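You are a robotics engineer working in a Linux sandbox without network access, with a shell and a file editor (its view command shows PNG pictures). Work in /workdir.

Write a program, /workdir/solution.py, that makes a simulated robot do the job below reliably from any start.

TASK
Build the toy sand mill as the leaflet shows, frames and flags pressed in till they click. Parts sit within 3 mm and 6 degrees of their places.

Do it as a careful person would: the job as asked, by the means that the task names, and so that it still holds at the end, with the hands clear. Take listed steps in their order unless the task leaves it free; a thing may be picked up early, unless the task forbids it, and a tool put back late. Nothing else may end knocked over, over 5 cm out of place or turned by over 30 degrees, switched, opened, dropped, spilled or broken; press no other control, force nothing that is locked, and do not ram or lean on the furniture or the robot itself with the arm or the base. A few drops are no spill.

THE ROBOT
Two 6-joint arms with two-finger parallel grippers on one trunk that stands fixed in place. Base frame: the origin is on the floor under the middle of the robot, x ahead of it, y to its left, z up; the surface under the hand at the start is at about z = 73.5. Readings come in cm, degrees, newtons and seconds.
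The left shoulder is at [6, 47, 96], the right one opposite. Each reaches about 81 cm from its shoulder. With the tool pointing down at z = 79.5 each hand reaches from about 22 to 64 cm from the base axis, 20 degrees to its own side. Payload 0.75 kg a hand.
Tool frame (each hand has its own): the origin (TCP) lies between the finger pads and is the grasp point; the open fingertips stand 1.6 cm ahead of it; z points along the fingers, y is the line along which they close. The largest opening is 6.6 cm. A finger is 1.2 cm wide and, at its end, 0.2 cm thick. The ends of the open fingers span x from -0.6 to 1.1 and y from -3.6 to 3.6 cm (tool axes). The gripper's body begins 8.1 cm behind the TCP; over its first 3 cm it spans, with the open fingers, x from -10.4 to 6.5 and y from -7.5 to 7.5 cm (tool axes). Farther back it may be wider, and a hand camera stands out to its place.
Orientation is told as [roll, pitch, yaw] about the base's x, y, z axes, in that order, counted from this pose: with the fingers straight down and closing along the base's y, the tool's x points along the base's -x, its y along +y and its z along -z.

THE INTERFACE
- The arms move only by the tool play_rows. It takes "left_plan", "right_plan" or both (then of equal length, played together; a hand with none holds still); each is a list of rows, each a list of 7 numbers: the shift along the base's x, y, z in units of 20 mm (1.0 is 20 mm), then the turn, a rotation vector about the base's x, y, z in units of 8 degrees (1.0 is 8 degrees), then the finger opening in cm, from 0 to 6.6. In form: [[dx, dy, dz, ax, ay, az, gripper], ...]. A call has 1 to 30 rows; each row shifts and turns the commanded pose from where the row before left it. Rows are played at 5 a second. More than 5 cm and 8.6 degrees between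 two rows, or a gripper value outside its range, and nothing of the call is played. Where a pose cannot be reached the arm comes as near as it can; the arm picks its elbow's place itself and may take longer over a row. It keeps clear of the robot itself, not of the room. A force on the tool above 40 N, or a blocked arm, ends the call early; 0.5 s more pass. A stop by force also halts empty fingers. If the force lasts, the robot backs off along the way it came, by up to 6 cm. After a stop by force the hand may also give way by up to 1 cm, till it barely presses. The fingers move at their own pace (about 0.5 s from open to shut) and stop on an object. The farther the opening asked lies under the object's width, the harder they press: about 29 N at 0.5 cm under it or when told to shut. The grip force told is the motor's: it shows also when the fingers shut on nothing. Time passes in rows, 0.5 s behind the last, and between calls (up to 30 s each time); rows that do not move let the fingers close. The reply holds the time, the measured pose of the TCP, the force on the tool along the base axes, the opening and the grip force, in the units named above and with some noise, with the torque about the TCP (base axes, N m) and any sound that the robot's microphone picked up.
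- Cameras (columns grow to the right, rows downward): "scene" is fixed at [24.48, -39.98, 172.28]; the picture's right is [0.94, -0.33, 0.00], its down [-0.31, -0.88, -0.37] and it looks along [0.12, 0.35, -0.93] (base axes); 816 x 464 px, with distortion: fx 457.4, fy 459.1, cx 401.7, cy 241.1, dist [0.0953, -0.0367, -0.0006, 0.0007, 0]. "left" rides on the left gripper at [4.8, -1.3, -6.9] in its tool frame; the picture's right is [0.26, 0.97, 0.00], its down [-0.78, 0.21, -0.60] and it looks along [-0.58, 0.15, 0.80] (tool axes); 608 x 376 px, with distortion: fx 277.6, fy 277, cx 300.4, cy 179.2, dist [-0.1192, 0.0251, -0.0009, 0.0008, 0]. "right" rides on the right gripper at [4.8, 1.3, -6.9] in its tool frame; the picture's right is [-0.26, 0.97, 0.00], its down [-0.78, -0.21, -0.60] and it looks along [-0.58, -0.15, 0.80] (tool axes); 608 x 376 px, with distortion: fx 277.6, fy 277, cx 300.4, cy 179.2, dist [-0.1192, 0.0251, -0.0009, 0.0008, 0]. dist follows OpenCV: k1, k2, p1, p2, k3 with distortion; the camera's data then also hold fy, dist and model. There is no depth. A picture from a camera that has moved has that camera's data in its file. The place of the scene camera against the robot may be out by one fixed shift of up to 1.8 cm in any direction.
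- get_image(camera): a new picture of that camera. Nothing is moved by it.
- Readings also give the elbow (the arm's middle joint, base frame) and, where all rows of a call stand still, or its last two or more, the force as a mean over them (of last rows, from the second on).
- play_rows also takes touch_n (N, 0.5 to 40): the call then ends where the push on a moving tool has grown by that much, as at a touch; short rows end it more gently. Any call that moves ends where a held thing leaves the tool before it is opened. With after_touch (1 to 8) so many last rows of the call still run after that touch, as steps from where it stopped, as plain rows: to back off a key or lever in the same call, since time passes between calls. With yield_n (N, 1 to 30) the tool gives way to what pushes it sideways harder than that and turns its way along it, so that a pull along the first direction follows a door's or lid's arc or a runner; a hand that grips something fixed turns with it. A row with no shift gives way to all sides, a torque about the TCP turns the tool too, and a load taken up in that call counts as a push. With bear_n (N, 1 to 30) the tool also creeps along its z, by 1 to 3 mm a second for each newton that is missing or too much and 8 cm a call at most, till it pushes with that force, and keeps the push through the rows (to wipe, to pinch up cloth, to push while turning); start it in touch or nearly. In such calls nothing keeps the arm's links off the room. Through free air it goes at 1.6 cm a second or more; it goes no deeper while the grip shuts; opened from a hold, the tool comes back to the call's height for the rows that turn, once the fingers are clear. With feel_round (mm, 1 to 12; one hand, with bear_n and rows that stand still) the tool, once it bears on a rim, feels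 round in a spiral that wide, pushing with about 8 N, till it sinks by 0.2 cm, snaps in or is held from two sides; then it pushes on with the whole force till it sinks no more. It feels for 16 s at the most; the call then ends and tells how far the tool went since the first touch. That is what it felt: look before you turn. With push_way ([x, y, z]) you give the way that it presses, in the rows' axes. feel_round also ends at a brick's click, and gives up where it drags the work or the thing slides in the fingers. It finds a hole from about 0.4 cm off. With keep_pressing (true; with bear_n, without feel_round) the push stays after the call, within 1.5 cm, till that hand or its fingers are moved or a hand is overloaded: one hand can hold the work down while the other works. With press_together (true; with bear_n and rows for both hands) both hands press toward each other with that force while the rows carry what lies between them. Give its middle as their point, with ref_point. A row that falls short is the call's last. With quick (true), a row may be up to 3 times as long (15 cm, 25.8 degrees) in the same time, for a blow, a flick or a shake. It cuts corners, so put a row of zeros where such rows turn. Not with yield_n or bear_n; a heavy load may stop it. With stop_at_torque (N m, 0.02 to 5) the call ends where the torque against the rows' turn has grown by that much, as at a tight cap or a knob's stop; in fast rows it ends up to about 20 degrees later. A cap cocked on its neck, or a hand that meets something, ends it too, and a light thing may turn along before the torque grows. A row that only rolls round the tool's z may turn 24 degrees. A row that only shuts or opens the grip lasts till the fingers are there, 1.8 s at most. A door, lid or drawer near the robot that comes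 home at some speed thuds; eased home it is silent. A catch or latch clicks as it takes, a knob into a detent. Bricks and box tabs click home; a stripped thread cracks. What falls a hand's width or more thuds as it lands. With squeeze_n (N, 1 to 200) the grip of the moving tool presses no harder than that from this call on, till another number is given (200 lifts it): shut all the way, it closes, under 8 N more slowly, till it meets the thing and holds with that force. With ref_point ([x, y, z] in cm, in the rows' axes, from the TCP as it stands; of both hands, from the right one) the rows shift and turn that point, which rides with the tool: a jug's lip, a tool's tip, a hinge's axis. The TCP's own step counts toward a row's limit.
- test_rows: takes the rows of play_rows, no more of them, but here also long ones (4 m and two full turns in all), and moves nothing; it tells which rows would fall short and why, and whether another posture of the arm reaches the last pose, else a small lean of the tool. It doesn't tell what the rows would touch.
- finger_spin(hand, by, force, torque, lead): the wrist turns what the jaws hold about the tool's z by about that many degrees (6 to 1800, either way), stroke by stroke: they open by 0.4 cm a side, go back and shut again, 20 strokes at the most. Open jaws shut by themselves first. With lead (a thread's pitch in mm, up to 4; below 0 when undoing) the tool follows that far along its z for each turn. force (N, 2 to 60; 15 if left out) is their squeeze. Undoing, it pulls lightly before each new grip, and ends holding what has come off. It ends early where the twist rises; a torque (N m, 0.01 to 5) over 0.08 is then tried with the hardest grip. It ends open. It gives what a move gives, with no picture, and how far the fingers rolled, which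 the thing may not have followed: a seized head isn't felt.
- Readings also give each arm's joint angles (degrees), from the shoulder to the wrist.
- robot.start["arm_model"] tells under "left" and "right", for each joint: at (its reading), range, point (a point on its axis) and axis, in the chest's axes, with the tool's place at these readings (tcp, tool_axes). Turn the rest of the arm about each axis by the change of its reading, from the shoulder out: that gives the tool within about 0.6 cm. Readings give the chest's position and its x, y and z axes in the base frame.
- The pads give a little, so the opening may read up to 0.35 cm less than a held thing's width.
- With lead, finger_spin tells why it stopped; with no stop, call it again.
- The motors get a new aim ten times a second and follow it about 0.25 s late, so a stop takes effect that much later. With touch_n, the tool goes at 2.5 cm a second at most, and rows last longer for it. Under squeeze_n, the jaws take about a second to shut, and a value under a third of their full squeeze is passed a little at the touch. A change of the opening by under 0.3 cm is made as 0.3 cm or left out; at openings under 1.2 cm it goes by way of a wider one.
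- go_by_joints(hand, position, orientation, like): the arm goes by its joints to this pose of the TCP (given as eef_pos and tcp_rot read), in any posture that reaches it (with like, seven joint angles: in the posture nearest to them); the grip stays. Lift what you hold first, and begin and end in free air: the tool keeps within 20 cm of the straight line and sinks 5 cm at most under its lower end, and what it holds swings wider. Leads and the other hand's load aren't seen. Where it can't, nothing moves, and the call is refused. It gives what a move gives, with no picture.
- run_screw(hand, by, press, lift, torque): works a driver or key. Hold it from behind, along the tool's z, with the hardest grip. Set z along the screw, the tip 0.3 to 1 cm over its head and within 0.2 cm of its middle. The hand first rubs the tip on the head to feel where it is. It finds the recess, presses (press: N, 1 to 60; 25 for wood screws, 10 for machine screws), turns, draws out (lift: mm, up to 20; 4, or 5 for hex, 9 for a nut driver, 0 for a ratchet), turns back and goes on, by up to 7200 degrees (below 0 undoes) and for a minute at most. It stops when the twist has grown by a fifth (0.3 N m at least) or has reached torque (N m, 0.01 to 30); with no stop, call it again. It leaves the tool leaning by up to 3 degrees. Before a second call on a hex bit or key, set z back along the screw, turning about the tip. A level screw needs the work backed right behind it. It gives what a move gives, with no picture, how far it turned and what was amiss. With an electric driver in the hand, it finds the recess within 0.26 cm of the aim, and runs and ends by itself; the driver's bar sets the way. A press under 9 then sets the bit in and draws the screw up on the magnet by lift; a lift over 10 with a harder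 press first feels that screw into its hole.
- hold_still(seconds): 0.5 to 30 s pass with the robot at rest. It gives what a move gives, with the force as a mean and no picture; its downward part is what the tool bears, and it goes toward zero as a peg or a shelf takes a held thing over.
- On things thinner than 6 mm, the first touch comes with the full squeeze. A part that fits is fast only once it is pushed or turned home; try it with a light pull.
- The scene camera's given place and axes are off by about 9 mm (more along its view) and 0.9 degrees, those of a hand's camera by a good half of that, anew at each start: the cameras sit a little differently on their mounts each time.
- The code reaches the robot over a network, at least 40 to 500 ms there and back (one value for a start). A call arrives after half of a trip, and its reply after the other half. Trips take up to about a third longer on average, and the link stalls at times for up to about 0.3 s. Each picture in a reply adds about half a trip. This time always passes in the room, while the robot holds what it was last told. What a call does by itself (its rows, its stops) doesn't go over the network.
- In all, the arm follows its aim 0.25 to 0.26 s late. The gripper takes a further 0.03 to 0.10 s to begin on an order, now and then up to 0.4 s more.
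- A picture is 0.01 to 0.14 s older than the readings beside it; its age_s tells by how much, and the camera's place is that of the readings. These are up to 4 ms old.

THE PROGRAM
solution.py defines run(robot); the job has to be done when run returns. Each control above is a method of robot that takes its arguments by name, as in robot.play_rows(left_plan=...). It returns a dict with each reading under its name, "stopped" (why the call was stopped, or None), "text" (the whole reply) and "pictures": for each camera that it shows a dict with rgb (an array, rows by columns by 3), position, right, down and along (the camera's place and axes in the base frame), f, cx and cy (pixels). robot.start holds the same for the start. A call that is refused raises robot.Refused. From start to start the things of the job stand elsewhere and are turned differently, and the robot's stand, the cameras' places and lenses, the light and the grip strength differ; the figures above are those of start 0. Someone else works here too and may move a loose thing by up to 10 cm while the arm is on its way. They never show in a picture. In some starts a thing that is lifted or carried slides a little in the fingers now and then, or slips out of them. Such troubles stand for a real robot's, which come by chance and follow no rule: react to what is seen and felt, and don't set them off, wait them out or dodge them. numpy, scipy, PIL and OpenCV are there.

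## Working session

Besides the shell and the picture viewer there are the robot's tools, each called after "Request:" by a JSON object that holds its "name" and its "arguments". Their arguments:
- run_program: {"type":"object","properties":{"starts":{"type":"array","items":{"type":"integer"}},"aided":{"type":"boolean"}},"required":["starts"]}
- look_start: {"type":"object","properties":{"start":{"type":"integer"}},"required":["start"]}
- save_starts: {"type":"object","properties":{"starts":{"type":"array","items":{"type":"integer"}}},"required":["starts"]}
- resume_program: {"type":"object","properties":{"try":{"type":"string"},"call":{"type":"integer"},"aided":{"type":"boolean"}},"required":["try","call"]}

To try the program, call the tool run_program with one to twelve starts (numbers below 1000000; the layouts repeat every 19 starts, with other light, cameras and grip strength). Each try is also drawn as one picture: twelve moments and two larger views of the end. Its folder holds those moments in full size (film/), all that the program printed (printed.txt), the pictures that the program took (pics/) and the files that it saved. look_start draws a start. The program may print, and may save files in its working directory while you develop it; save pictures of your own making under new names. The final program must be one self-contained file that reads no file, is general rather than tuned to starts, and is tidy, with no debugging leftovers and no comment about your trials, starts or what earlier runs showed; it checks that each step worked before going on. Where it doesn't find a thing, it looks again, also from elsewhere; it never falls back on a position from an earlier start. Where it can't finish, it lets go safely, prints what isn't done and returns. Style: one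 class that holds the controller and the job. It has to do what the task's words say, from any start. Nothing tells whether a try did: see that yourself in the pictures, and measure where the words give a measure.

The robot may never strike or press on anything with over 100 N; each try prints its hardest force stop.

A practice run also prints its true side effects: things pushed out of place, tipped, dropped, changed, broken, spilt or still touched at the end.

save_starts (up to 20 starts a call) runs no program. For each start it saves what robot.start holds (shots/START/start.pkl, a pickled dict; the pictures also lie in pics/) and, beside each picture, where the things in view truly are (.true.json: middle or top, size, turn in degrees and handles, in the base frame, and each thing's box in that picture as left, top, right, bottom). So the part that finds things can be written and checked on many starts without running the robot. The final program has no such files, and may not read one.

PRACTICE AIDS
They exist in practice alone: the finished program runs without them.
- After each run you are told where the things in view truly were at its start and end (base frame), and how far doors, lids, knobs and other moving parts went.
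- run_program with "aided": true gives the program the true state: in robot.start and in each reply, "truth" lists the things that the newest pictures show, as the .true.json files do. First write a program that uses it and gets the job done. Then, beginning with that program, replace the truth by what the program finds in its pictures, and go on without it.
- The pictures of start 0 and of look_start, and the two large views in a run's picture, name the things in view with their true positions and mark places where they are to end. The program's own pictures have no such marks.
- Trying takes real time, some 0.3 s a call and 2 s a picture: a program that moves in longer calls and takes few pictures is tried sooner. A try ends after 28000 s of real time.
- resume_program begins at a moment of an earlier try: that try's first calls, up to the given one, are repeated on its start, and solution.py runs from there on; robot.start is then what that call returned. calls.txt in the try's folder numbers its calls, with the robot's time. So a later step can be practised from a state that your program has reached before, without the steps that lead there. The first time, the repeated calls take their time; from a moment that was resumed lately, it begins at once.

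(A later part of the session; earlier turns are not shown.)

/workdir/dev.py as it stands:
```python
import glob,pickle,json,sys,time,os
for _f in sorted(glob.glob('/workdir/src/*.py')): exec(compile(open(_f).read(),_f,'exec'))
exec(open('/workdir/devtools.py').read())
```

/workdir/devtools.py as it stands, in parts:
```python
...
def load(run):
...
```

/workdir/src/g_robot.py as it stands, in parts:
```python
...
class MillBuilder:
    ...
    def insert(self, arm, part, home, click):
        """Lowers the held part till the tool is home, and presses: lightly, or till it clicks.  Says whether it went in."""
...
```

```bash
cd /workdir && cat tmp/raw.py | head -30; python tmp/raw.py 018_start1 right 555 580 | cut -c1-220; cat devwrap.py
```

```text
import sys; sys.path.insert(0,'/workdir')
from dev import *
R=load(sys.argv[1]); h=sys.argv[2]
for i in range(int(sys.argv[3]),int(sys.argv[4])+1):
    n,kw,o=R[i]
    if n=='get_image': print(i,n,kw,os.path.basename(o['pictures'][kw['camera']]['file'])); continue
    print(i,n,[(k,len(v)) for k,v in kw.items()],o[h+'_eef_pos'],o[h+'_joint angles'],o[h+'_wrist_force'],o[h+'_width'],o['stopped'] or '')
555 get_image {'camera': 'right'} 605_right.png
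556 play_rows [('right_plan', 4)] [52.59, -31.49, 97.58] [17.9, 27.8, 0.0, 66.4, 1.3, 86.1, 4.1] [12.3, 4.4, 1.3] 6.6 
557 get_image {'camera': 'right'} 607_right.png
558 play_rows [('right_plan', 10)] [59.41, -41.82, 97.36] [4.6, 39.2, 0.0, 47.3, 2.7, 93.1, -79.1] [-15.0, -1.1, -3.2] 6.6 
559 get_image {'camera': 'right'} 609_right.png
560 play_rows [('right_plan', 13)] [53.61, -27.12, 97.62] [22.2, 34.5, 0.0, 55.1, 1.2, 91.4, 33.0] [5.7, 1.9, -0.6] 6.6 
561 get_image {'camera': 'right'} 611_right.png
562 play_rows [('right_plan', 4)] [59.39, -27.8, 87.12] [19.2, 52.2, 0.0, 42.7, 1.6, 86.6, 52.0] [-16.1, -4.8, -1.4] 6.6 
563 get_image {'camera': 'right'} 613_right.png
564 play_rows [('right_plan', 9)] [64.13, -34.64, 80.21] [8.5, 63.8, 0.0, 34.0, 10.5, 82.3, 102.3] [-19.1, -2.5, 1.7] 3.6 
565 get_image {'camera': 'right'} 615_right.png
566 play_rows [('right_plan', 5)] [64.03, -33.97, 78.2] [8.4, 66.1, 0.0, 33.5, 13.0, 81.0, 99.6] [-14.8, -1.5, 2.0] 1.8 
567 play_rows [('right_plan', 2)] [64.23, -34.05, 78.2] [8.0, 66.3, 0.0, 33.3, 13.8, 80.6, 98.9] [-19.1, -2.4, 0.8] 1.8 
568 play_rows [('right_plan', 2)] [64.24, -34.05, 78.2] [8.0, 66.3, 0.0, 33.3, 13.8, 80.6, 98.9] [-8.0, -0.8, 1.8] 1.8 
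569 play_rows [('right_plan', 2)] [64.24, -34.05, 78.2] [8.0, 66.3, 0.0, 33.3, 13.8, 80.6, 98.9] [-8.1, -0.9, 2.1] 1.8 
570 play_rows [('right_plan', 3)] [64.22, -33.99, 77.37] [8.0, 67.3, 0.0, 33.0, 14.0, 80.2, 98.3] [-7.0, -0.8, 3.0] 1.8 
571 play_rows [('right_plan', 3)] [64.28, -33.95, 76.81] [8.0, 67.7, 0.0, 33.2, 14.2, 79.3, 98.1] [-5.7, -0.4, 2.7] 1.8 
572 play_rows [('right_plan', 3)] [64.26, -33.92, 76.22] [8.0, 68.3, 0.0, 33.2, 14.4, 78.8, 98.1] [-5.0, -0.8, 3.6] 1.83 
573 play_rows [('right_plan', 2)] [64.27, -33.92, 76.21] [8.0, 68.3, 0.0, 33.2, 14.4, 78.7, 98.1] [-4.8, -0.1, 5.0] 1.83 
574 play_rows [('right_plan', 2)] [64.35, -33.95, 76.04] [7.9, 68.3, 0.0, 33.6, 14.4, 78.1, 97.8] [3.6, -0.2, 1.5] 0.84 
575 play_rows [('right_plan', 3)] [63.92, -34.06, 75.94] [7.9, 68.2, 0.0, 33.9, 14.3, 79.0, 97.6] [12.5, 2.9, -3.9] 0.0 
576 play_rows [('right_plan', 2)] [63.88, -34.37, 75.85] [7.7, 68.1, 0.0, 34.4, 14.2, 78.8, 97.6] [18.8, 1.8, -4.0] 1.77 
577 play_rows [('right_plan', 12)] [63.56, -34.54, 80.91] [7.6, 63.8, 0.0, 33.0, 13.6, 85.2, 98.3] [7.4, 0.8, -5.5] 1.8 
578 play_rows [('right_plan', 15)] [36.51, -38.78, 86.61] [14.8, 4.7, 0.0, 124.2, 0.6, 51.5, 1.7] [7.2, 2.3, -1.4] 6.6 
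579 get_image {'camera': 'right'} 630_right.png
580 play_rows [('right_plan', 4)] [38.83, -38.61, 85.11] [13.7, 9.8, 0.0, 120.7, 1.4, 49.2, -29.7] [-6.3, -1.1, 1.5] 6.6 

class Rec:
    "records every call; pictures stay in pics/"
    def __init__(s,robot):
        s.r=robot; s.start=robot.start; s.Refused=robot.Refused; s.n=0; s.pics=0; s.f=open('rec.pkl','wb'); s.truth={}
        pickle.dump(('start',{},robot.start),s.f)
    def __getattr__(s,name):
        def call(**kw):
            o=getattr(s.r,name)(**kw); s.n+=1
            if name=='get_image': s.pics+=1; s.seen=o.get('truth',[])
            pickle.dump((name,kw,dict(o,pictures={c:{k:v for k,v in p.items() if k!='rgb'} for c,p in (o.get('pictures') or {}).items()})),s.f); s.f.flush()
            return o
        return call

import traceback,io
class KP(pickle.Pickler):
    def persistent_id(s,o):
        if isinstance(o,NS) and KINDS.get(getattr(o,'name',None)) is o: return o.name
class KU(pickle.Unpickler):
    def persistent_load(s,n): return KINDS[n]
LOG=None
def log(*a): print(*a,file=LOG or sys.stdout,flush=True)
def ps(p): return '%s %s'%(p[:3,3].round(2),turn_of(p).round(1))
def ts(t): return '%s yaw%.0f tilt%.0f roll%.0f'%(t[:3,3].round(1),wrap(heading(t[:,1])-90),np.degrees(np.arctan2(-t[2,0],-t[2,2])),np.degrees(np.arcsin(t[2,1])))
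_fit=fit; DEV=NS(b=None,f=None,n=0,quiet=0)
def fit(views,parts,*a):
    b=DEV.b; keep=b and not DEV.quiet and all(hasattr(v,'pic') for v in views)
    if keep:
        lite=[NS(**{k:x for k,x in vars(v).items() if k not in('image','hsv','masks','blocked')}) for v in views]
        KP(DEV.f).dump((b.robot.n,lite,parts,a)); DEV.f.flush(); before=[x.pose for x in (parts[-1],parts[0],views[0])]
    _fit(views,parts,*a)
    if keep:
        p=parts[-1]; log('  fit#%d'%DEV.n,p.kind.name,'held' if p.base and p.base.hand else '','s%.2f n%d'%(p.score,p.support),offset(before[0],p.pose),*(('| base s%.2f'%parts[0].score,offset(before[1],parts[0].pose)) if len(parts)>1 else ()),'| views',np.array([v.score for v in views])); DEV.n+=1
_search=search
def search(*a):
    DEV.quiet+=1
    try: p=_search(*a)
    finally: DEV.quiet-=1
    if DEV.b and len(a[0])>1: log('  search',a[1].name,p and ('m%.2f d%.2f'%(p.merit,p.detail),middle_of(p),round(angle(p.pose[:3,2],Z))))
    return p
STD=('stops so far','time','left_','right_','chest','left joints','right joints')
class Dev(MillBuilder):
    def __init__(s,robot):
        global LOG
        LOG=open('log.txt','w'); super().__init__(Rec(robot)); DEV.b=s; DEV.f=open('fits.pkl','wb'); s.k=0; s.notes=[]
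    def at(s): return '[%d t%.0f cpu%.0f]'%(s.robot.n,s.reply['time'],time.process_time())
    def look(s,arm,picture=None):
        v=super().look(arm,picture)
        if picture is None: v.pic=s.robot.pics-1; v.widths={h:a.width for h,a in s.arms.items()}; v.first=v.pose
        return v
    def take_in(s,r):
        super().take_in(r); x=[l for l in r['text'].split('\n') if not l.startswith(STD)]
        if x and s.robot.n: log('  !!',s.at(),x)
    def save(s,tag):
        f=open('state_%s.pkl'%tag,'wb'); KP(f).dump({k:v for k,v in vars(s).items() if k!='robot'}); f.close()
    def plan(s,part,goal):
        s.save('plan%d'%s.robot.n); o=super().plan(part,goal)
        log(' plan',s.at(),part.kind.name,middle_of(part),o[0].hand,ts(o[2]),'w',o[1].width,'direct' if o[3] is goal else 'via '+ps(o[3].pose)); return o
    def play(s,arm,c):
        super().play(arm,c)
        if getattr(s,'trace',None): log('     at',apply(arm.pose,s.trace[1])-apply(*s.trace))
    def insert(s,arm,part,home,click):
        s.trace=(home,apply(part.pose,part.kind.foot))
        try: o=super().insert(arm,part,home,click)
        finally: s.trace=None
        log('  insert',s.at(),o,s.clicks)
        if not o: s.notes.append('%d:miss'%s.k)
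        return o
    def report(s,x):
        log('MISHAP',s.at(),x); s.notes.append('%d:%s'%(s.k,x))
    def travel(s,arm,tool):
        super().travel(arm,tool); e=offset(arm.pose,tool); log('  travel',s.at(),arm.hand[0],ts(tool),'q',arm.q.round(),'err %.1f %.1f'%(norm(e[:3]),norm(e[3:])))
    def route(s,arm,tool):
        o=super().route(arm,tool)
        if not o[1]: log('   route not clear',arm.hand[0],ts(tool))
        return o
    def nudge(s,arm,*a):
        e=super().nudge(arm,*a); getattr(s,'trace',None) or log('    nudge',e); return e
    def push(s,arm,q,point,force,*a):
        super().push(arm,q,point,force,*a); log('   push',s.at(),force,offset(forward(arm.hand,q),arm.pose),s.reply[arm.hand+'_wrist_force'],'w',arm.width)
    def place(s,arm,part,site):
        try: return super().place(arm,part,site)
        finally: log(' placed',s.at(),part.kind.name,misfit(part.kind,place_of(part),s.site_pose(site)),ps(part.pose),s.true(part.kind.name))
    def true(s,name):
        T=getattr(s.robot,'seen',[]); B=[t for t in T if 'basin' in t['name']]; P=[t for t in T if NAMES.get(t['name'])==name]
        if not B: return 'ABS '+' '.join('%s y%.0f t%d'%(t['centre'],t['yaw'],t['tilt']) for t in P)
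        b=pose(np.array(B[0]['centre'])-.8*Z,turn(Z*B[0]['yaw']))
        return 'TRUE '+' '.join('%s y%.0f t%d'%(apply(inv(b),t['centre']),wrap(t['yaw']-B[0]['yaw']),t['tilt']) for t in P)+' basin %s %s'%(B[0]['centre'],B[0]['yaw'])
    def do_step(s,*a):
        s.save('step%d'%s.k); log('STEP',s.k,a[0].name,s.at())
        try: super().do_step(*a)
        except RuntimeError as e:
            if a[0].name not in ('flag','cup','yellow wheel','purple wheel'): raise
            s.report('GIVEN UP'); s.free_hands()
            for t in [t for t in s.things if t.kind is a[0] and t.seat is None][:1]: s.things=[x for x in s.things if x is not t]
        s.k+=1
    def set_basin(s):
        s.save('basin'); log('BASIN',s.at(),[a.bias for a in s.arms.values()]); super().set_basin()
```

```bash
cd /workdir && grep -n -E "MISHAP|STEP" runs/018_start1/log.txt | cut -c1-200 | head -40; sed -n 540,582p runs/018_start1/calls.txt | cut -c1-160
```

```text
40:MISHAP [39 t77 cpu52] the basin was not caught by the fingers
68:STEP 0 cup [70 t118 cpu55]
98:STEP 1 red frame [101 t157 cpu58]
134:STEP 2 red frame [136 t204 cpu61]
169:STEP 3 yellow wheel [170 t242 cpu64]
211:STEP 4 green deck [213 t295 cpu66]
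245:STEP 5 orange frame [248 t338 cpu70]
281:STEP 6 orange frame [283 t378 cpu72]
320:STEP 7 purple wheel [321 t421 cpu76]
359:STEP 8 white deck [361 t470 cpu79]
403:STEP 9 flag [396 t517 cpu84]
444:STEP 10 flag [436 t578 cpu99]
472:MISHAP [463 t641 cpu124] the flag is in the way of the fingers
488:MISHAP [478 t684 cpu149] the flag is in the way of the fingers
503:MISHAP [493 t729 cpu175] the flag was not caught by the fingers
520:MISHAP [511 t781 cpu202] the flag is in the way of the fingers
543:MISHAP [531 t851 cpu248] the flag is in the way of the fingers
562:MISHAP [549 t907 cpu280] the flag is in the way of the fingers
570:MISHAP [555 t946 cpu312] the right arm does not reach that far
571:MISHAP [555 t946 cpu314] the flag cannot be taken to its place from where it seems to lie
591:MISHAP [575 t1003 cpu349] the flag was not caught by the fingers
592:MISHAP [575 t1003 cpu349] GIVEN UP
593:STEP 11 funnel [577 t1007 cpu349]
719:MISHAP [720 t1157 cpu368] the funnel does not go in
860:MISHAP [878 t1319 cpu385] the funnel does not go in
999:MISHAP [1034 t1483 cpu402] the funnel does not go in
1136:MISHAP [1188 t1648 cpu420] the funnel does not go in
1272:MISHAP [1341 t1810 cpu437] the funnel does not go in
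1412:MISHAP [1498 t1979 cpu454] the funnel does not go in
1551:MISHAP [1655 t2150 cpu472] the funnel does not go in
1694:MISHAP [1814 t2328 cpu492] the funnel does not go in
1839:MISHAP [1974 t2505 cpu510] the funnel does not go in
540 897.3 s play_rows
541 897.3 s get_image
542 899.2 s play_rows
543 900.2 s play_rows
544 901.1 s play_rows
545 902.1 s play_rows
546 903.3 s play_rows
547 904.4 s play_rows
548 905.6 s play_rows
549 907.4 s play_rows
550 912.4 s play_rows
551 912.4 s get_image
552 914.6 s play_rows
553 914.7 s get_image
554 946.5 s play_rows
555 946.5 s get_image
556 950.3 s play_rows
557 950.4 s get_image
558 953.0 s play_rows
559 953.1 s get_image
560 957.0 s play_rows
561 957.1 s get_image
562 988.5 s play_rows
563 988.5 s get_image
564 991.3 s play_rows
565 991.4 s get_image
566 993.1 s play_rows
567 994.1 s play_rows
568 995.0 s play_rows
569 996.0 s play_rows
570 997.2 s play_rows
571 998.4 s play_rows
572 999.5 s play_rows
573 1000.5 s play_rows
574 1001.6 s play_rows
575 1002.8 s play_rows
576 1004.0 s play_rows
577 1007.0 s play_rows
578 1012.0 s play_rows
579 1012.1 s get_image
580 1014.1 s play_rows
581 1014.1 s get_image
582 1016.0 s play_rows
```

```bash
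cd /workdir && sed -n 555,625p runs/018_start1/log.txt | cut -c1-200; python - <<'E'
import sys; sys.path.insert(0,'/workdir')
from dev import *
R=load('018_start1')
for i in (572,575,576,577):
    print(i,R[i][1]); print(R[i][2]['text'][:1200])
E
```

```text
    nudge [ 0.63  0.28 -0.24  0.87 -1.4  -0.63]
    nudge [ 0.39  0.16 -0.25  0.82 -0.79 -1.09]
    nudge [ 0.34  0.09 -0.31  0.57 -0.82 -1.1 ]
    nudge [ 0.34  0.09 -0.3   0.57 -0.82 -1.1 ]
    nudge [ 0.56  0.08 -0.22  0.53 -1.78 -1.3 ]
    nudge [ 0.44  0.1  -0.4   0.49 -1.47 -1.16]
    nudge [ 0.21  0.07 -0.96 -0.02 -1.13 -0.78]
MISHAP [549 t907 cpu280] the flag is in the way of the fingers
  travel [550 t912 cpu280] r [ 55.3 -31.6  97.2] yaw14 tilt-0 roll0 q [18. 32. 59. -1. 88.  3.] err 0.6 1.3
  travel [552 t915 cpu280] r [ 59.5 -40.5  97.2] yaw69 tilt-0 roll0 q [  7.  38.  50.   0.  91. -63.] err 0.6 1.1
  search flag ('m0.42 d0.07', array([ 64.  , -31.82,  74.05]), 94)
 plan [553 t915 cpu312] flag [ 64.   -31.82  74.05] right [ 65.  -32.5  75.3] yaw59 tilt22 roll7 w 0.6 via [ 41.67 -48.93  74.14] [ 86.8 -35.9 -34.7]
  travel [554 t946 cpu312] r [ 58.6 -33.   87. ] yaw29 tilt-0 roll0 q [ 15.  42.  61.  -1.  76. -14.] err 0.5 1.1
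  fit#107 flag  s0.54 n55 [ 0.22  0.07 -0.25  2.85 17.05 -0.22] | views [0.54]
  fit#108 flag  s0.52 n51 [ 0.14  0.09 -0.25  2.23 -0.16 -0.13] | views [0.52]
MISHAP [555 t946 cpu312] the right arm does not reach that far
MISHAP [555 t946 cpu314] the flag cannot be taken to its place from where it seems to lie
  travel [556 t950 cpu314] r [ 53.5 -31.6  97.2] yaw15 tilt-0 roll0 q [18. 28. 66. -1. 85.  4.] err 0.6 1.2
  travel [558 t953 cpu314] r [ 60.3 -41.7  97.2] yaw85 tilt-0 roll0 q [  5.  39.  47.   0.  92. -80.] err 0.7 1.2
  search flag ('m0.32 d0.07', array([ 65.7 , -31.88,  73.32]), 93)
  travel [560 t957 cpu315] r [ 54.6 -27.1  97.2] yaw-10 tilt-0 roll0 q [23. 35. 55. -1. 91. 32.] err 0.7 1.3
  search flag ('m0.35 d0.01', array([ 63.91, -31.85,  73.87]), 93)
 plan [561 t957 cpu349] flag [ 63.91 -31.85  73.87] right [ 64.8 -34.2  75.3] yaw-92 tilt-12 roll2 w 0.6 via [ 39.01 -48.65  74.14] [92.  0.  0.]
  travel [562 t988 cpu349] r [ 60.2 -27.7  86.8] yaw-32 tilt-0 roll0 q [20. 52. 42. -1. 86. 51.] err 0.6 1.1
  fit#109 flag  s0.54 n56 [ 0.01 -0.04 -0.19 -3.93 -0.09 -2.2 ] | views [0.54]
  fit#110 flag  s0.53 n56 [-0.01 -0.   -0.13 -5.32 -0.34 -2.75] | views [0.53]
  travel [564 t991 cpu349] r [ 64.8 -34.5  79.8] yaw-94 tilt-8 roll0 q [  9.  64.  33.   8.  82. 102.] err 0.6 1.1
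  fit#111 flag  s0.67 n165 [-0.05  0.15  0.41  3.23 -9.11  2.54] | views [0.55 0.75]
    nudge [ 0.59  0.14 -0.32  1.44 -1.66 -0.21]
    nudge [ 0.39  0.2  -0.32  0.68 -1.25 -0.35]
    nudge [ 0.38  0.2  -0.32  0.68 -1.25 -0.35]
    nudge [ 0.38  0.2  -0.32  0.68 -1.25 -0.35]
    nudge [ 0.41  0.13 -0.38  0.48 -1.35 -0.8 ]
    nudge [ 0.35  0.09 -0.52  0.29 -1.15 -0.79]
    nudge [ 0.38  0.05 -0.53  0.17 -1.34 -0.65]
    nudge [ 0.36  0.05 -0.52  0.08 -1.23 -0.54]
MISHAP [575 t1003 cpu349] the flag was not caught by the fingers
MISHAP [575 t1003 cpu349] GIVEN UP
STEP 11 funnel [577 t1007 cpu349]
 plan [577 t1007 cpu351] funnel [ 41.05 -38.76  76.84] right [ 41.3 -38.6  79.6] yaw45 tilt1 roll1 w 5.8 direct
  travel [578 t1012 cpu351] r [ 37.4 -38.6  86.2] yaw15 tilt-0 roll0 q [ 15.   5. 124.  -2.  51.   1.] err 0.7 1.5
  fit#112 funnel  s0.92 n111 [-0.49 -0.07  0.78 -1.47 -0.33  0.26] | views [0.92]
  fit#113 funnel  s0.69 n82 [-0.4  -0.19  0.65 -2.99 -0.75 -0.74] | views [0.69]
  travel [580 t1014 cpu352] r [ 39.8 -38.6  84.8] yaw45 tilt0 roll0 q [ 14.  10. 120.  -1.  49. -30.] err 0.6 1.2
  fit#114 funnel  s0.86 n230 [ 0.03 -0.    0.03  0.04 -0.11  2.  ] | views [0.93 0.82]
    nudge [ 0.22  0.21 -0.5   0.61  1.43 -0.37]
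    nudge [ 0.22  0.21 -0.49  0.61  1.43 -0.37]
    nudge [ 0.22  0.21 -0.49  0.61  1.43 -0.37]
    nudge [ 0.22  0.21 -0.48  0.61  1.43 -0.37]
    nudge [ 0.2   0.22 -0.43  0.57  1.99 -0.42]
    nudge [-0.05  0.17 -0.58  0.47  2.47 -0.45]
    nudge [ 0.16  0.22 -0.5   0.64  1.97 -0.48]
    nudge [ 0.16  0.22 -0.49  0.64  1.97 -0.48]
  fit#115 funnel held s0.78 n80 [ 0.19  0.01 -0.17  0.6  -0.28 -0.02] | views [0.78]
  travel [594 t1034 cpu352] r [ 39.5  -8.4 101.7] yaw119 tilt1 roll-2 q [ 49.  28.  58.   0.  91. -70.] err 0.7 1.2
  travel [595 t1040 cpu352] l [43.7  5.6 97.4] yaw-105 tilt40 roll0 q [ 35.  32.  69.  40.  69. -81.] err 0.2 0.3
  fit#116 funnel held s0.99 n192 [-0.   -0.01 -0.    0.07 -0.1  -0.01] | base s0.95 [-0.13 -0.33 -0.15 -0.72  0.07 -0.84] | views [0.93 0.87]
    nudge [ 0.35  0.46 -0.22  0.33 -0.01 -0.31]
    nudge [ 0.11 -0.06  0.34 -0.9   0.57 -0.26]
    nudge [ 0.1   0.22  0.7  -0.41  0.72 -0.38]
  fit#117 funnel held s0.97 n175 [-0.01 -0.01  0.01  0.2  -0.08 -0.47] | base s0.94 [ 0.01 -0.04 -0.01 -0.11 -0.09  0.25] | views [0.93 0.8 ]
    nudge [ 0.55  0.18 -0.14 -2.85  2.05 -0.68]
    nudge [ 0.4   0.35 -0.22 -2.46  2.38 -0.48]
    nudge [ 0.5   0.29 -0.16 -2.55  2.11 -0.28]
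  fit#118 funnel held s0.98 n190 [-0.01  0.    0.   -0.03 -0.03  0.18] | base s0.97 [ 0.    0.02 -0.    0.14 -0.16 -0.55] | views [0.9  0.81]
    nudge [ 0.34  0.44 -0.09 -3.56  3.38 -0.55]
     at [-0.51 -0.19  1.6 ]
     at [-0.55 -0.23  1.63]
     at [-0.51 -0.22  1.55]
     at [-0.5  -0.22  1.56]
     at [-0.51 -0.2   1.17]
572 {'right_plan': [[-0.10403640384251389, -0.03718319487099109, -0.061591313593318375, -0.025785123574062808, 0.04731353258548844, 0.05313124927379573, 1.7999999999999998], [0.10686937557911591, 0.03436812508866538, -0.24281855852035505, 0.025664954498128976, -0.05571092575396906, -0.05576449728367384, 1.7999999999999998], [0.0, 0.0, 0.0, 0.0, 0.0, 0.0, 1.7999999999999998]]}
time: 999.5
left_eef_pos: [39.41, 17.72, 101.02]
left_tcp_rot: [2.5, -0.1, 67.1]
left_wrist_force: [-0.6, -0.2, -0.4]
left_moment: [-0.03, -0.02, -0.02]
left_width: 6.39
left_grasp_force: 0.2
left_joint angles: [40.9, 18.7, 0.0, 74.2, 0.7, 89.5, 108.0]
left_elbow: [17.5, 36.99, 122.49]
right_eef_pos: [64.26, -33.92, 76.22]
right_tcp_rot: [-2.7, 13.8, -93.3]
right_wrist_force: [-5.0, -0.8, 3.6]
right_moment: [-0.09, 0.27, 0.11]
right_width: 1.83
right_grasp_force: 0.5
right_joint angles: [8.0, 68.3, 0.0, 33.2, 14.4, 78.8, 98.1]
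right_elbow: [35.8, -42.79, 101.6]
right joints allow a turn about the tool's z of: [70.0, -270.0]
chest position: [-0.0, -0.0, 95.99]
chest axes: [[1.0, 0.0, 0.0001], [0.0, 1.0, 0.0], [-0.0001, 0.0, 1.0]]
575 {'right_plan': [[-0.0738580111525664, -0.04241788671578561, 0.6192101998130966, -0.009102327361267034, -0.010870187057866666, 0.10890098490088669, 0.0], [0.0, 0.0, 0.0, 0.0, 0.0, 0.0, 0.0], [0.0, 0.0, 0.0, 0.0, 0.0, 0.0, 0.0]]}
time: 1002.8
left_eef_pos: [39.41, 17.72, 101.02]
left_tcp_rot: [2.5, -0.1, 67.1]
left_wrist_force: [-0.6, -0.7, -0.6]
left_mean force: [0.09, 0.02, -0.25]
left_moment: [0.0, -0.02, -0.01]
left_width: 6.39
left_grasp_force: 0.2
left_joint angles: [40.9, 18.7, 0.0, 74.2, 0.7, 89.5, 108.0]
left_elbow: [17.5, 36.99, 122.49]
right_eef_pos: [63.92, -34.06, 75.94]
right_tcp_rot: [-3.3, 13.6, -93.0]
right_wrist_force: [12.5, 2.9, -3.9]
right_mean force: [13.12, 2.17, -3.54]
right_moment: [0.1, -0.2, -0.11]
right_width: 0.0
right_grasp_force: 23.4
right_joint angles: [7.9, 68.2, 0.0, 33.9, 14.3, 79.0, 97.6]
right_elbow: [35.81, -42.91, 101.58]
right joints allow a turn about the tool's z of: [70.0, -270.0]
chest position: [0.01, -0.0, 95.99]
chest axes: [[1.0, 0.0, 0.0], [0.0, 1.0, 0.0], [0.0, 0.0, 1.0]]
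576 {'right_plan': [[0.0, 0.0, 0.0, 0.0, 0.0, 0.0, 1.7999999999999998], [0.0, 0.0, 0.0, 0.0, 0.0, 0.0, 1.7999999999999998]]}
time: 1004.0
left_eef_pos: [39.41, 17.72, 101.02]
left_tcp_rot: [2.5, -0.1, 67.1]
left_wrist_force: [0.4, 0.4, -0.2]
left_mean force: [-0.17, -0.11, 0.04]
left_moment: [0.02, -0.02, 0.0]
left_width: 6.39
left_grasp_force: 0.0
left_joint angles: [40.9, 18.7, 0.0, 74.2, 0.7, 89.5, 108.0]
left_elbow: [17.5, 36.99, 122.49]
right_eef_pos: [63.88, -34.37, 75.85]
right_tcp_rot: [-3.4, 13.5, -93.3]
right_wrist_force: [18.8, 1.8, -4.0]
right_mean force: [19.47, 2.43, -4.48]
right_moment: [0.06, 0.06, -0.02]
right_width: 1.77
right_grasp_force: 0.0
right_joint angles: [7.7, 68.1, 0.0, 34.4, 14.2, 78.8, 97.6]
right_elbow: [35.82, -42.99, 101.7]
right joints allow a turn about the tool's z of: [70.0, -270.0]
chest position: [0.01, -0.0, 95.99]
chest axes: [[1.0, 0.0, 0.0], [0.0, 1.0, 0.0], [0.0, 0.0, 1.0]]
577 {'right_plan': [[-0.1234353888145634, -0.19955822571762027, 0.6046350979279893, -0.03347351461899161, 0.0404675794134916, 0.0162861249333628, 1.7999999999999998], [-0.015722138686527387, -0.006604405986763595, 0.18339965793745705, -0.0038063967564512984, 0.004833279214393745, -0.004805904316391192, 1.7999999999999998], [-0.010582714058806175, -0.0012287271207149786, 0.18705592135214744, 8.741474974217947e-05, -4.3503709123494615e-06, 0.001746718994072369, 1.7999999999999998], [0.0322757545410326, 0.004796263862939298, 0.24000118759700229, 0.003584035435408414, -0.024534852158109036, 0.0015025541497381946, 1.7999999999999998], [0.022197851942699742, 0.003327420997408126, 0.22947870302277806, 0.0028303497632348675, -0.019591049972255428, 0.0015193808587547714, 1.7999999999999998], [-0.011260709223186893, -0.001360050210859498, 0.1871501672352167, 4.169585908107452e-05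, -1.4540064225774186e-05, 0.001920419502400465, 1.7999999999999998], [0.009626239028555972, 0.0018605579707831055, 0.2125719108784878, 0.0019117592346031091, -0.011614620417950932, 0.0017272193857480586, 1.7999999999999998], [-0.0016537559452274309, 0.00021112835020531406, 0.19922252072462499, 0.0009839215469825285, -0.005460311002410821, 0.001741241551547463, 1.7999999999999998], [-0.011659018873430682, -0.0014690496647773443, 0.18718117955027935, -9.468357700389104e-06, -2.547507110625005e-05, 0.0020980785746842695, 1.7999999999999998], [-0.005619920182184046, -8.580100941202318e-05, 0.19257103189509195, 0.0007296549699894086, -0.0023396148159845333, 0.0019482771862096163, 1.7999999999999998], [-0.009265059484803828, -0.0007283891250722263, 0.18910723962304843, 0.00041120993720466793, -0.0008146690465606569, 0.0019618150864366447, 1.7999999999999998], [-0.011899397518838839, -0.0015742805969232165, 0.1871765980796738, -7.002395825983855e-05, -3.780521964316333e-05, 0.0022850339018808527, 1.7999999999999998]]}
time: 1007.0
left_eef_pos: [39.41, 17.72, 101.02]
left_tcp_rot: [2.5, -0.1, 67.1]
left_wrist_force: [-1.0, 0.5, -0.3]
left_moment: [0.0, 0.01, 0.03]
left_width: 6.39
left_grasp_force: 0.1
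left_joint angles: [40.9, 18.7, 0.0, 74.2, 0.7, 89.5, 108.0]
left_elbow: [17.5, 36.99, 122.49]
right_eef_pos: [63.56, -34.54, 80.91]
right_tcp_rot: [-4.2, 13.0, -92.6]
right_wrist_force: [7.4, 0.8, -5.5]
right_moment: [0.0, -0.27, -0.03]
right_width: 1.8
right_grasp_force: 0.1
right_joint angles: [7.6, 63.8, 0.0, 33.0, 13.6, 85.2, 98.3]
right_elbow: [35.31, -43.09, 103.9]
right joints allow a turn about the tool's z of: [70.0, -270.0]
chest position: [0.01, -0.0, 95.99]
chest axes: [[1.0, 0.0, 0.0], [0.0, 1.0, 0.0], [0.0, 0.0, 1.0]]
```

```bash
cd /workdir && awk 'NR>=403 && NR<=565' runs/018_start1/log.txt | grep -E "travel .* r \[|!!|MISHAP" | cut -c1-230
```

```text
  travel [397 t533 cpu96] r [ 48.  -55.9  86.7] yaw102 tilt-0 roll0 q [ -12.   22.   97.   -0.   60. -114.] err 0.3 0.3
  travel [399 t535 cpu97] r [ 49.9 -50.3  79.4] yaw133 tilt39 roll0 q [ -13.   53.   65.   20.   95. -151.] err 0.1 0.5
  travel [412 t556 cpu97] r [ 43.1 -11.3  97.2] yaw-123 tilt-53 roll1 q [ 38.   9. 113.  66.  16. 102.] err 0.2 0.3
  !! [431 t573 cpu98] ['heard: snap']
  travel [449 t599 cpu100] r [ 32.9 -26.5 101.6] yaw0 tilt-5 roll0 q [ 36.  -1. 100.   3.  85.  35.] err 0.2 0.2
  travel [451 t602 cpu100] r [ 35.9 -18.2  98.6] yaw60 tilt8 roll0 q [ 43.   7.  96.   2.  70. -18.] err 0.2 0.6
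  travel [453 t604 cpu101] r [ 40.3 -38.5 101.6] yaw100 tilt-5 roll0 q [ 17.  -0.  99.  -5.  82. -83.] err 0.2 0.4
  travel [455 t630 cpu124] r [ 61.2 -29.7  86.8] yaw-5 tilt-0 roll0 q [17. 55. 38.  0. 87. 22.] err 0.1 0.4
  travel [457 t634 cpu124] r [ 64.6 -33.7  79.7] yaw-111 tilt-24 roll0 q [  6.  55.  57.  25.  60. 106.] err 0.3 0.3
MISHAP [463 t641 cpu124] the flag is in the way of the fingers
  travel [464 t646 cpu125] r [ 55.6 -31.4  97.2] yaw14 tilt-0 roll0 q [17. 35. 55.  0. 90.  3.] err 0.2 0.3
  travel [466 t648 cpu125] r [ 59.9 -40.2  97.2] yaw69 tilt-0 roll0 q [  7.  42.  43.  -0.  95. -62.] err 0.2 0.3
  travel [468 t673 cpu148] r [ 59.3 -34.1  86.7] yaw39 tilt-0 roll0 q [ 14.  45.  56.   0.  79. -26.] err 0.1 0.5
  travel [470 t675 cpu148] r [ 64.8 -33.1  79.9] yaw69 tilt23 roll0 q [  7.  55.  54.  23.  62. -72.] err 0.3 0.3
MISHAP [478 t684 cpu149] the flag is in the way of the fingers
  travel [479 t686 cpu149] r [ 53.7 -31.5  97.2] yaw15 tilt-0 roll0 q [18. 30. 63. -0. 86.  3.] err 0.2 0.3
  travel [481 t689 cpu149] r [ 58.  -40.3  97.2] yaw70 tilt-0 roll0 q [  7.  36.  53.  -0.  91. -62.] err 0.1 0.3
  travel [483 t718 cpu174] r [ 59.9 -28.5  86.9] yaw-21 tilt-0 roll0 q [19. 51. 44.  0. 84. 40.] err 0.0 0.4
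  travel [485 t721 cpu175] r [ 64.8 -33.6  79.5] yaw-113 tilt-22 roll0 q [  6.  55.  55.  22.  60. 110.] err 0.2 0.3
MISHAP [493 t729 cpu175] the flag was not caught by the fingers
  travel [496 t738 cpu175] r [ 53.7 -31.6  97.2] yaw15 tilt-0 roll0 q [18. 30. 63.  0. 87.  3.] err 0.2 0.2
  travel [498 t740 cpu176] r [ 58.1 -40.4  97.2] yaw70 tilt-0 roll0 q [  7.  36.  53.  -0.  91. -62.] err 0.2 0.1
  travel [500 t768 cpu202] r [ 58.9 -33.7  87.1] yaw35 tilt-0 roll0 q [ 14.  44.  58.   0.  78. -21.] err 0.1 0.1
  travel [502 t771 cpu202] r [ 64.3 -33.6  79.7] yaw63 tilt34 roll-0 q [  3.  50.  68.  38.  50. -81.] err 0.3 0.5
MISHAP [511 t781 cpu202] the flag is in the way of the fingers
  travel [512 t784 cpu203] r [ 53.6 -31.5  97.2] yaw15 tilt-0 roll0 q [18. 28. 65. -1. 86.  3.] err 0.7 1.5
  travel [514 t786 cpu203] r [ 58.  -40.3  97.2] yaw70 tilt-0 roll0 q [  7.  34.  57.  -0.  88. -63.] err 0.6 1.2
  travel [516 t790 cpu204] r [ 54.7 -27.   97.2] yaw-10 tilt-0 roll0 q [23. 35. 54. -1. 91. 33.] err 0.6 1.2
  travel [518 t809 cpu220] r [ 59.7 -35.7  87.4] yaw60 tilt-0 roll0 q [ 12.  42.  60.  -0.  77. -49.] err 0.6 1.1
  travel [520 t838 cpu248] r [ 58.5 -33.   86.8] yaw29 tilt-0 roll0 q [ 15.  42.  62.  -1.  76. -14.] err 0.5 0.9
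  travel [522 t841 cpu248] r [ 64.1 -34.2  78.8] yaw61 tilt48 roll-0 q [  -0.   49.   79.   65.   45. -107.] err 0.7 1.1
MISHAP [531 t851 cpu248] the flag is in the way of the fingers
  travel [532 t855 cpu249] r [ 53.2 -31.7  97.2] yaw15 tilt-0 roll0 q [18. 27. 68. -1. 84.  4.] err 0.6 1.5
  travel [534 t857 cpu249] r [ 60.  -41.8  97.2] yaw85 tilt-0 roll0 q [  5.  39.  48.   0.  92. -80.] err 0.7 1.2
  travel [536 t862 cpu250] r [ 55.8 -24.9  97.2] yaw-25 tilt-0 roll0 q [24. 41. 43. -1. 96. 49.] err 0.5 1.4
  travel [538 t893 cpu279] r [ 60.6 -30.2  86.5] yaw-2 tilt-0 roll0 q [17. 50. 48. -1. 82. 19.] err 0.7 0.8
  travel [540 t897 cpu279] r [ 63.6 -34.   79.2] yaw-123 tilt-35 roll-0 q [ 3. 47. 75. 41. 45. 99.] err 0.6 1.2
MISHAP [549 t907 cpu280] the flag is in the way of the fingers
  travel [550 t912 cpu280] r [ 55.3 -31.6  97.2] yaw14 tilt-0 roll0 q [18. 32. 59. -1. 88.  3.] err 0.6 1.3
  travel [552 t915 cpu280] r [ 59.5 -40.5  97.2] yaw69 tilt-0 roll0 q [  7.  38.  50.   0.  91. -63.] err 0.6 1.1
```

```bash
cd /workdir && python - <<'E'
import sys; sys.path.insert(0,'/workdir')
from dev import *
R=load('018_start1')
for i in range(502,514):
    n,kw,o=R[i]
    if n=='get_image': continue
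    rows=np.array(kw['right_plan'])
    print(i,n,len(rows),(rows[:,:6].sum(0)*[2,2,2,8,8,8]).round(2),o['right_eef_pos'],o['right_tcp_rot'],o['right_joint angles'],o['right_wrist_force'],o['stopped'], o['time'])
    print('    ',[l for l in o['text'].split('\n') if not l.startswith(('time','left','right','chest'))], [k for k in o if not k.startswith(('time','left','right','chest'))])
E
```

```text
502 play_rows 7 [  5.87  -0.4   -6.99  28.08 -24.1   22.74] [64.17, -33.92, 80.15] [2.8, -35.0, 59.2] [3.0, 50.0, 0.0, 68.4, 40.5, 50.7, -80.5] [3.2, -0.1, 2.5] None 770.9
     [] ['stopped', 'text', 'truth', 'pictures']
504 play_rows 5 [ 0.36  0.71 -1.79  7.22 14.42 -2.12] [64.21, -33.06, 77.79] [21.8, -31.9, 46.5] [1.7, 61.5, 0.0, 51.1, 41.2, 67.5, -67.5] [-16.5, -0.2, 2.1] None 772.6
     [] ['stopped', 'text', 'truth', 'pictures']
505 play_rows 3 [ 0.49  0.46 -0.16  0.37  4.17  0.85] [64.8, -32.84, 77.67] [25.8, -29.3, 44.7] [1.8, 67.5, 0.0, 39.3, 39.7, 75.5, -61.0] [-19.0, -1.1, 3.9] None 773.8
     [] ['stopped', 'text', 'truth', 'pictures']
506 play_rows 2 [0.2  0.14 0.06 0.02 1.79 0.5 ] [64.9, -32.77, 77.71] [27.1, -28.3, 44.4] [1.8, 69.9, 0.0, 34.4, 39.2, 78.9, -58.6] [-19.3, -0.8, 2.5] None 774.8
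     [] ['stopped', 'text', 'truth', 'pictures']
507 play_rows 2 [0.06 0.05 0.04 0.11 0.63 0.17] [64.92, -32.73, 77.74] [27.1, -28.3, 44.4] [1.8, 69.9, 0.0, 34.2, 39.2, 78.9, -58.5] [-18.4, -1.0, 4.0] None 775.7
     [] ['stopped', 'text', 'truth', 'pictures']
508 play_rows 3 [-0.11  0.01 -0.89 -0.03  0.27 -0.  ] [64.83, -32.71, 77.23] [26.9, -28.3, 44.7] [1.9, 69.9, 0.0, 35.2, 39.2, 78.0, -59.3] [4.3, 0.5, 1.4] None 776.9
     [] ['stopped', 'text', 'truth', 'pictures']
509 play_rows 3 [ 0.01  0.02 -0.68  0.05 -0.12 -0.09] [64.66, -32.78, 76.36] [26.9, -28.0, 44.3] [1.9, 70.2, 0.0, 36.2, 39.2, 77.0, -59.7] [-19.2, -1.2, 4.9] None 778.0
     [] ['stopped', 'text', 'truth', 'pictures']
510 play_rows 3 [-0.01  0.02 -0.59 -0.05 -0.17 -0.11] [64.73, -32.79, 76.3] [26.9, -28.2, 44.1] [1.8, 70.2, 0.0, 36.4, 39.4, 76.7, -59.8] [7.7, -1.7, 6.9] None 779.2
     [] ['stopped', 'text', 'truth', 'pictures']
511 play_rows 6 [-0.08 -0.48  4.87 -0.44 -2.11 -0.79] [64.28, -32.99, 79.04] [25.7, -28.5, 44.2] [1.8, 64.0, 0.0, 43.4, 39.1, 74.9, -60.4] [17.0, 0.9, -5.9] None 781.0
     [] ['stopped', 'text', 'truth', 'pictures']
512 play_rows 8 [-12.3    1.57  17.59 -36.57  12.66 -34.76] [52.76, -31.43, 97.63] [1.1, 0.2, 14.0] [18.0, 28.2, 0.0, 65.6, 1.1, 86.3, 3.9] [13.6, 3.6, 0.9] None 783.6
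     [] ['stopped', 'text', 'truth', 'pictures']
```

```bash
cd /workdir && python - <<'E'
import pickle
s=pickle.load(open('shots/1/start.pkl','rb'))
for j in s['arm_model']['right']['joints'] if 'joints' in s['arm_model']['right'] else s['arm_model']['right']: print(j)
E
grep -n -E "MISHAP|STEP" runs/018_start8/log.txt | cut -c1-200 | tail -22
```

```text
at
range
point
axis
slides
tcp
tool_axes
161:STEP 3 yellow wheel [157 t232 cpu61]
205:STEP 4 green deck [202 t288 cpu64]
239:STEP 5 orange frame [237 t338 cpu67]
273:STEP 6 orange frame [270 t383 cpu70]
307:STEP 7 purple wheel [303 t424 cpu73]
348:STEP 8 white deck [345 t478 cpu76]
383:STEP 9 flag [381 t526 cpu81]
397:MISHAP [393 t544 cpu83] the flag is in the way of the fingers
417:MISHAP [413 t586 cpu98] the flag sits in the fingers so that it cannot be put in
510:STEP 10 flag [499 t706 cpu106]
542:MISHAP [526 t772 cpu124] the flag is not where it was
579:MISHAP [563 t825 cpu127] no flag was found
616:MISHAP [600 t881 cpu130] no flag was found
653:MISHAP [637 t937 cpu133] no flag was found
690:MISHAP [674 t993 cpu136] no flag was found
727:MISHAP [711 t1049 cpu139] no flag was found
764:MISHAP [748 t1106 cpu141] no flag was found
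801:MISHAP [785 t1162 cpu145] no flag was found
802:MISHAP [785 t1162 cpu145] GIVEN UP
803:STEP 11 funnel [785 t1162 cpu145]
867:MISHAP [858 t1249 cpu155] the right arm stopped short: out of reach
916:STEP 12 sieve [907 t1318 cpu161]
```

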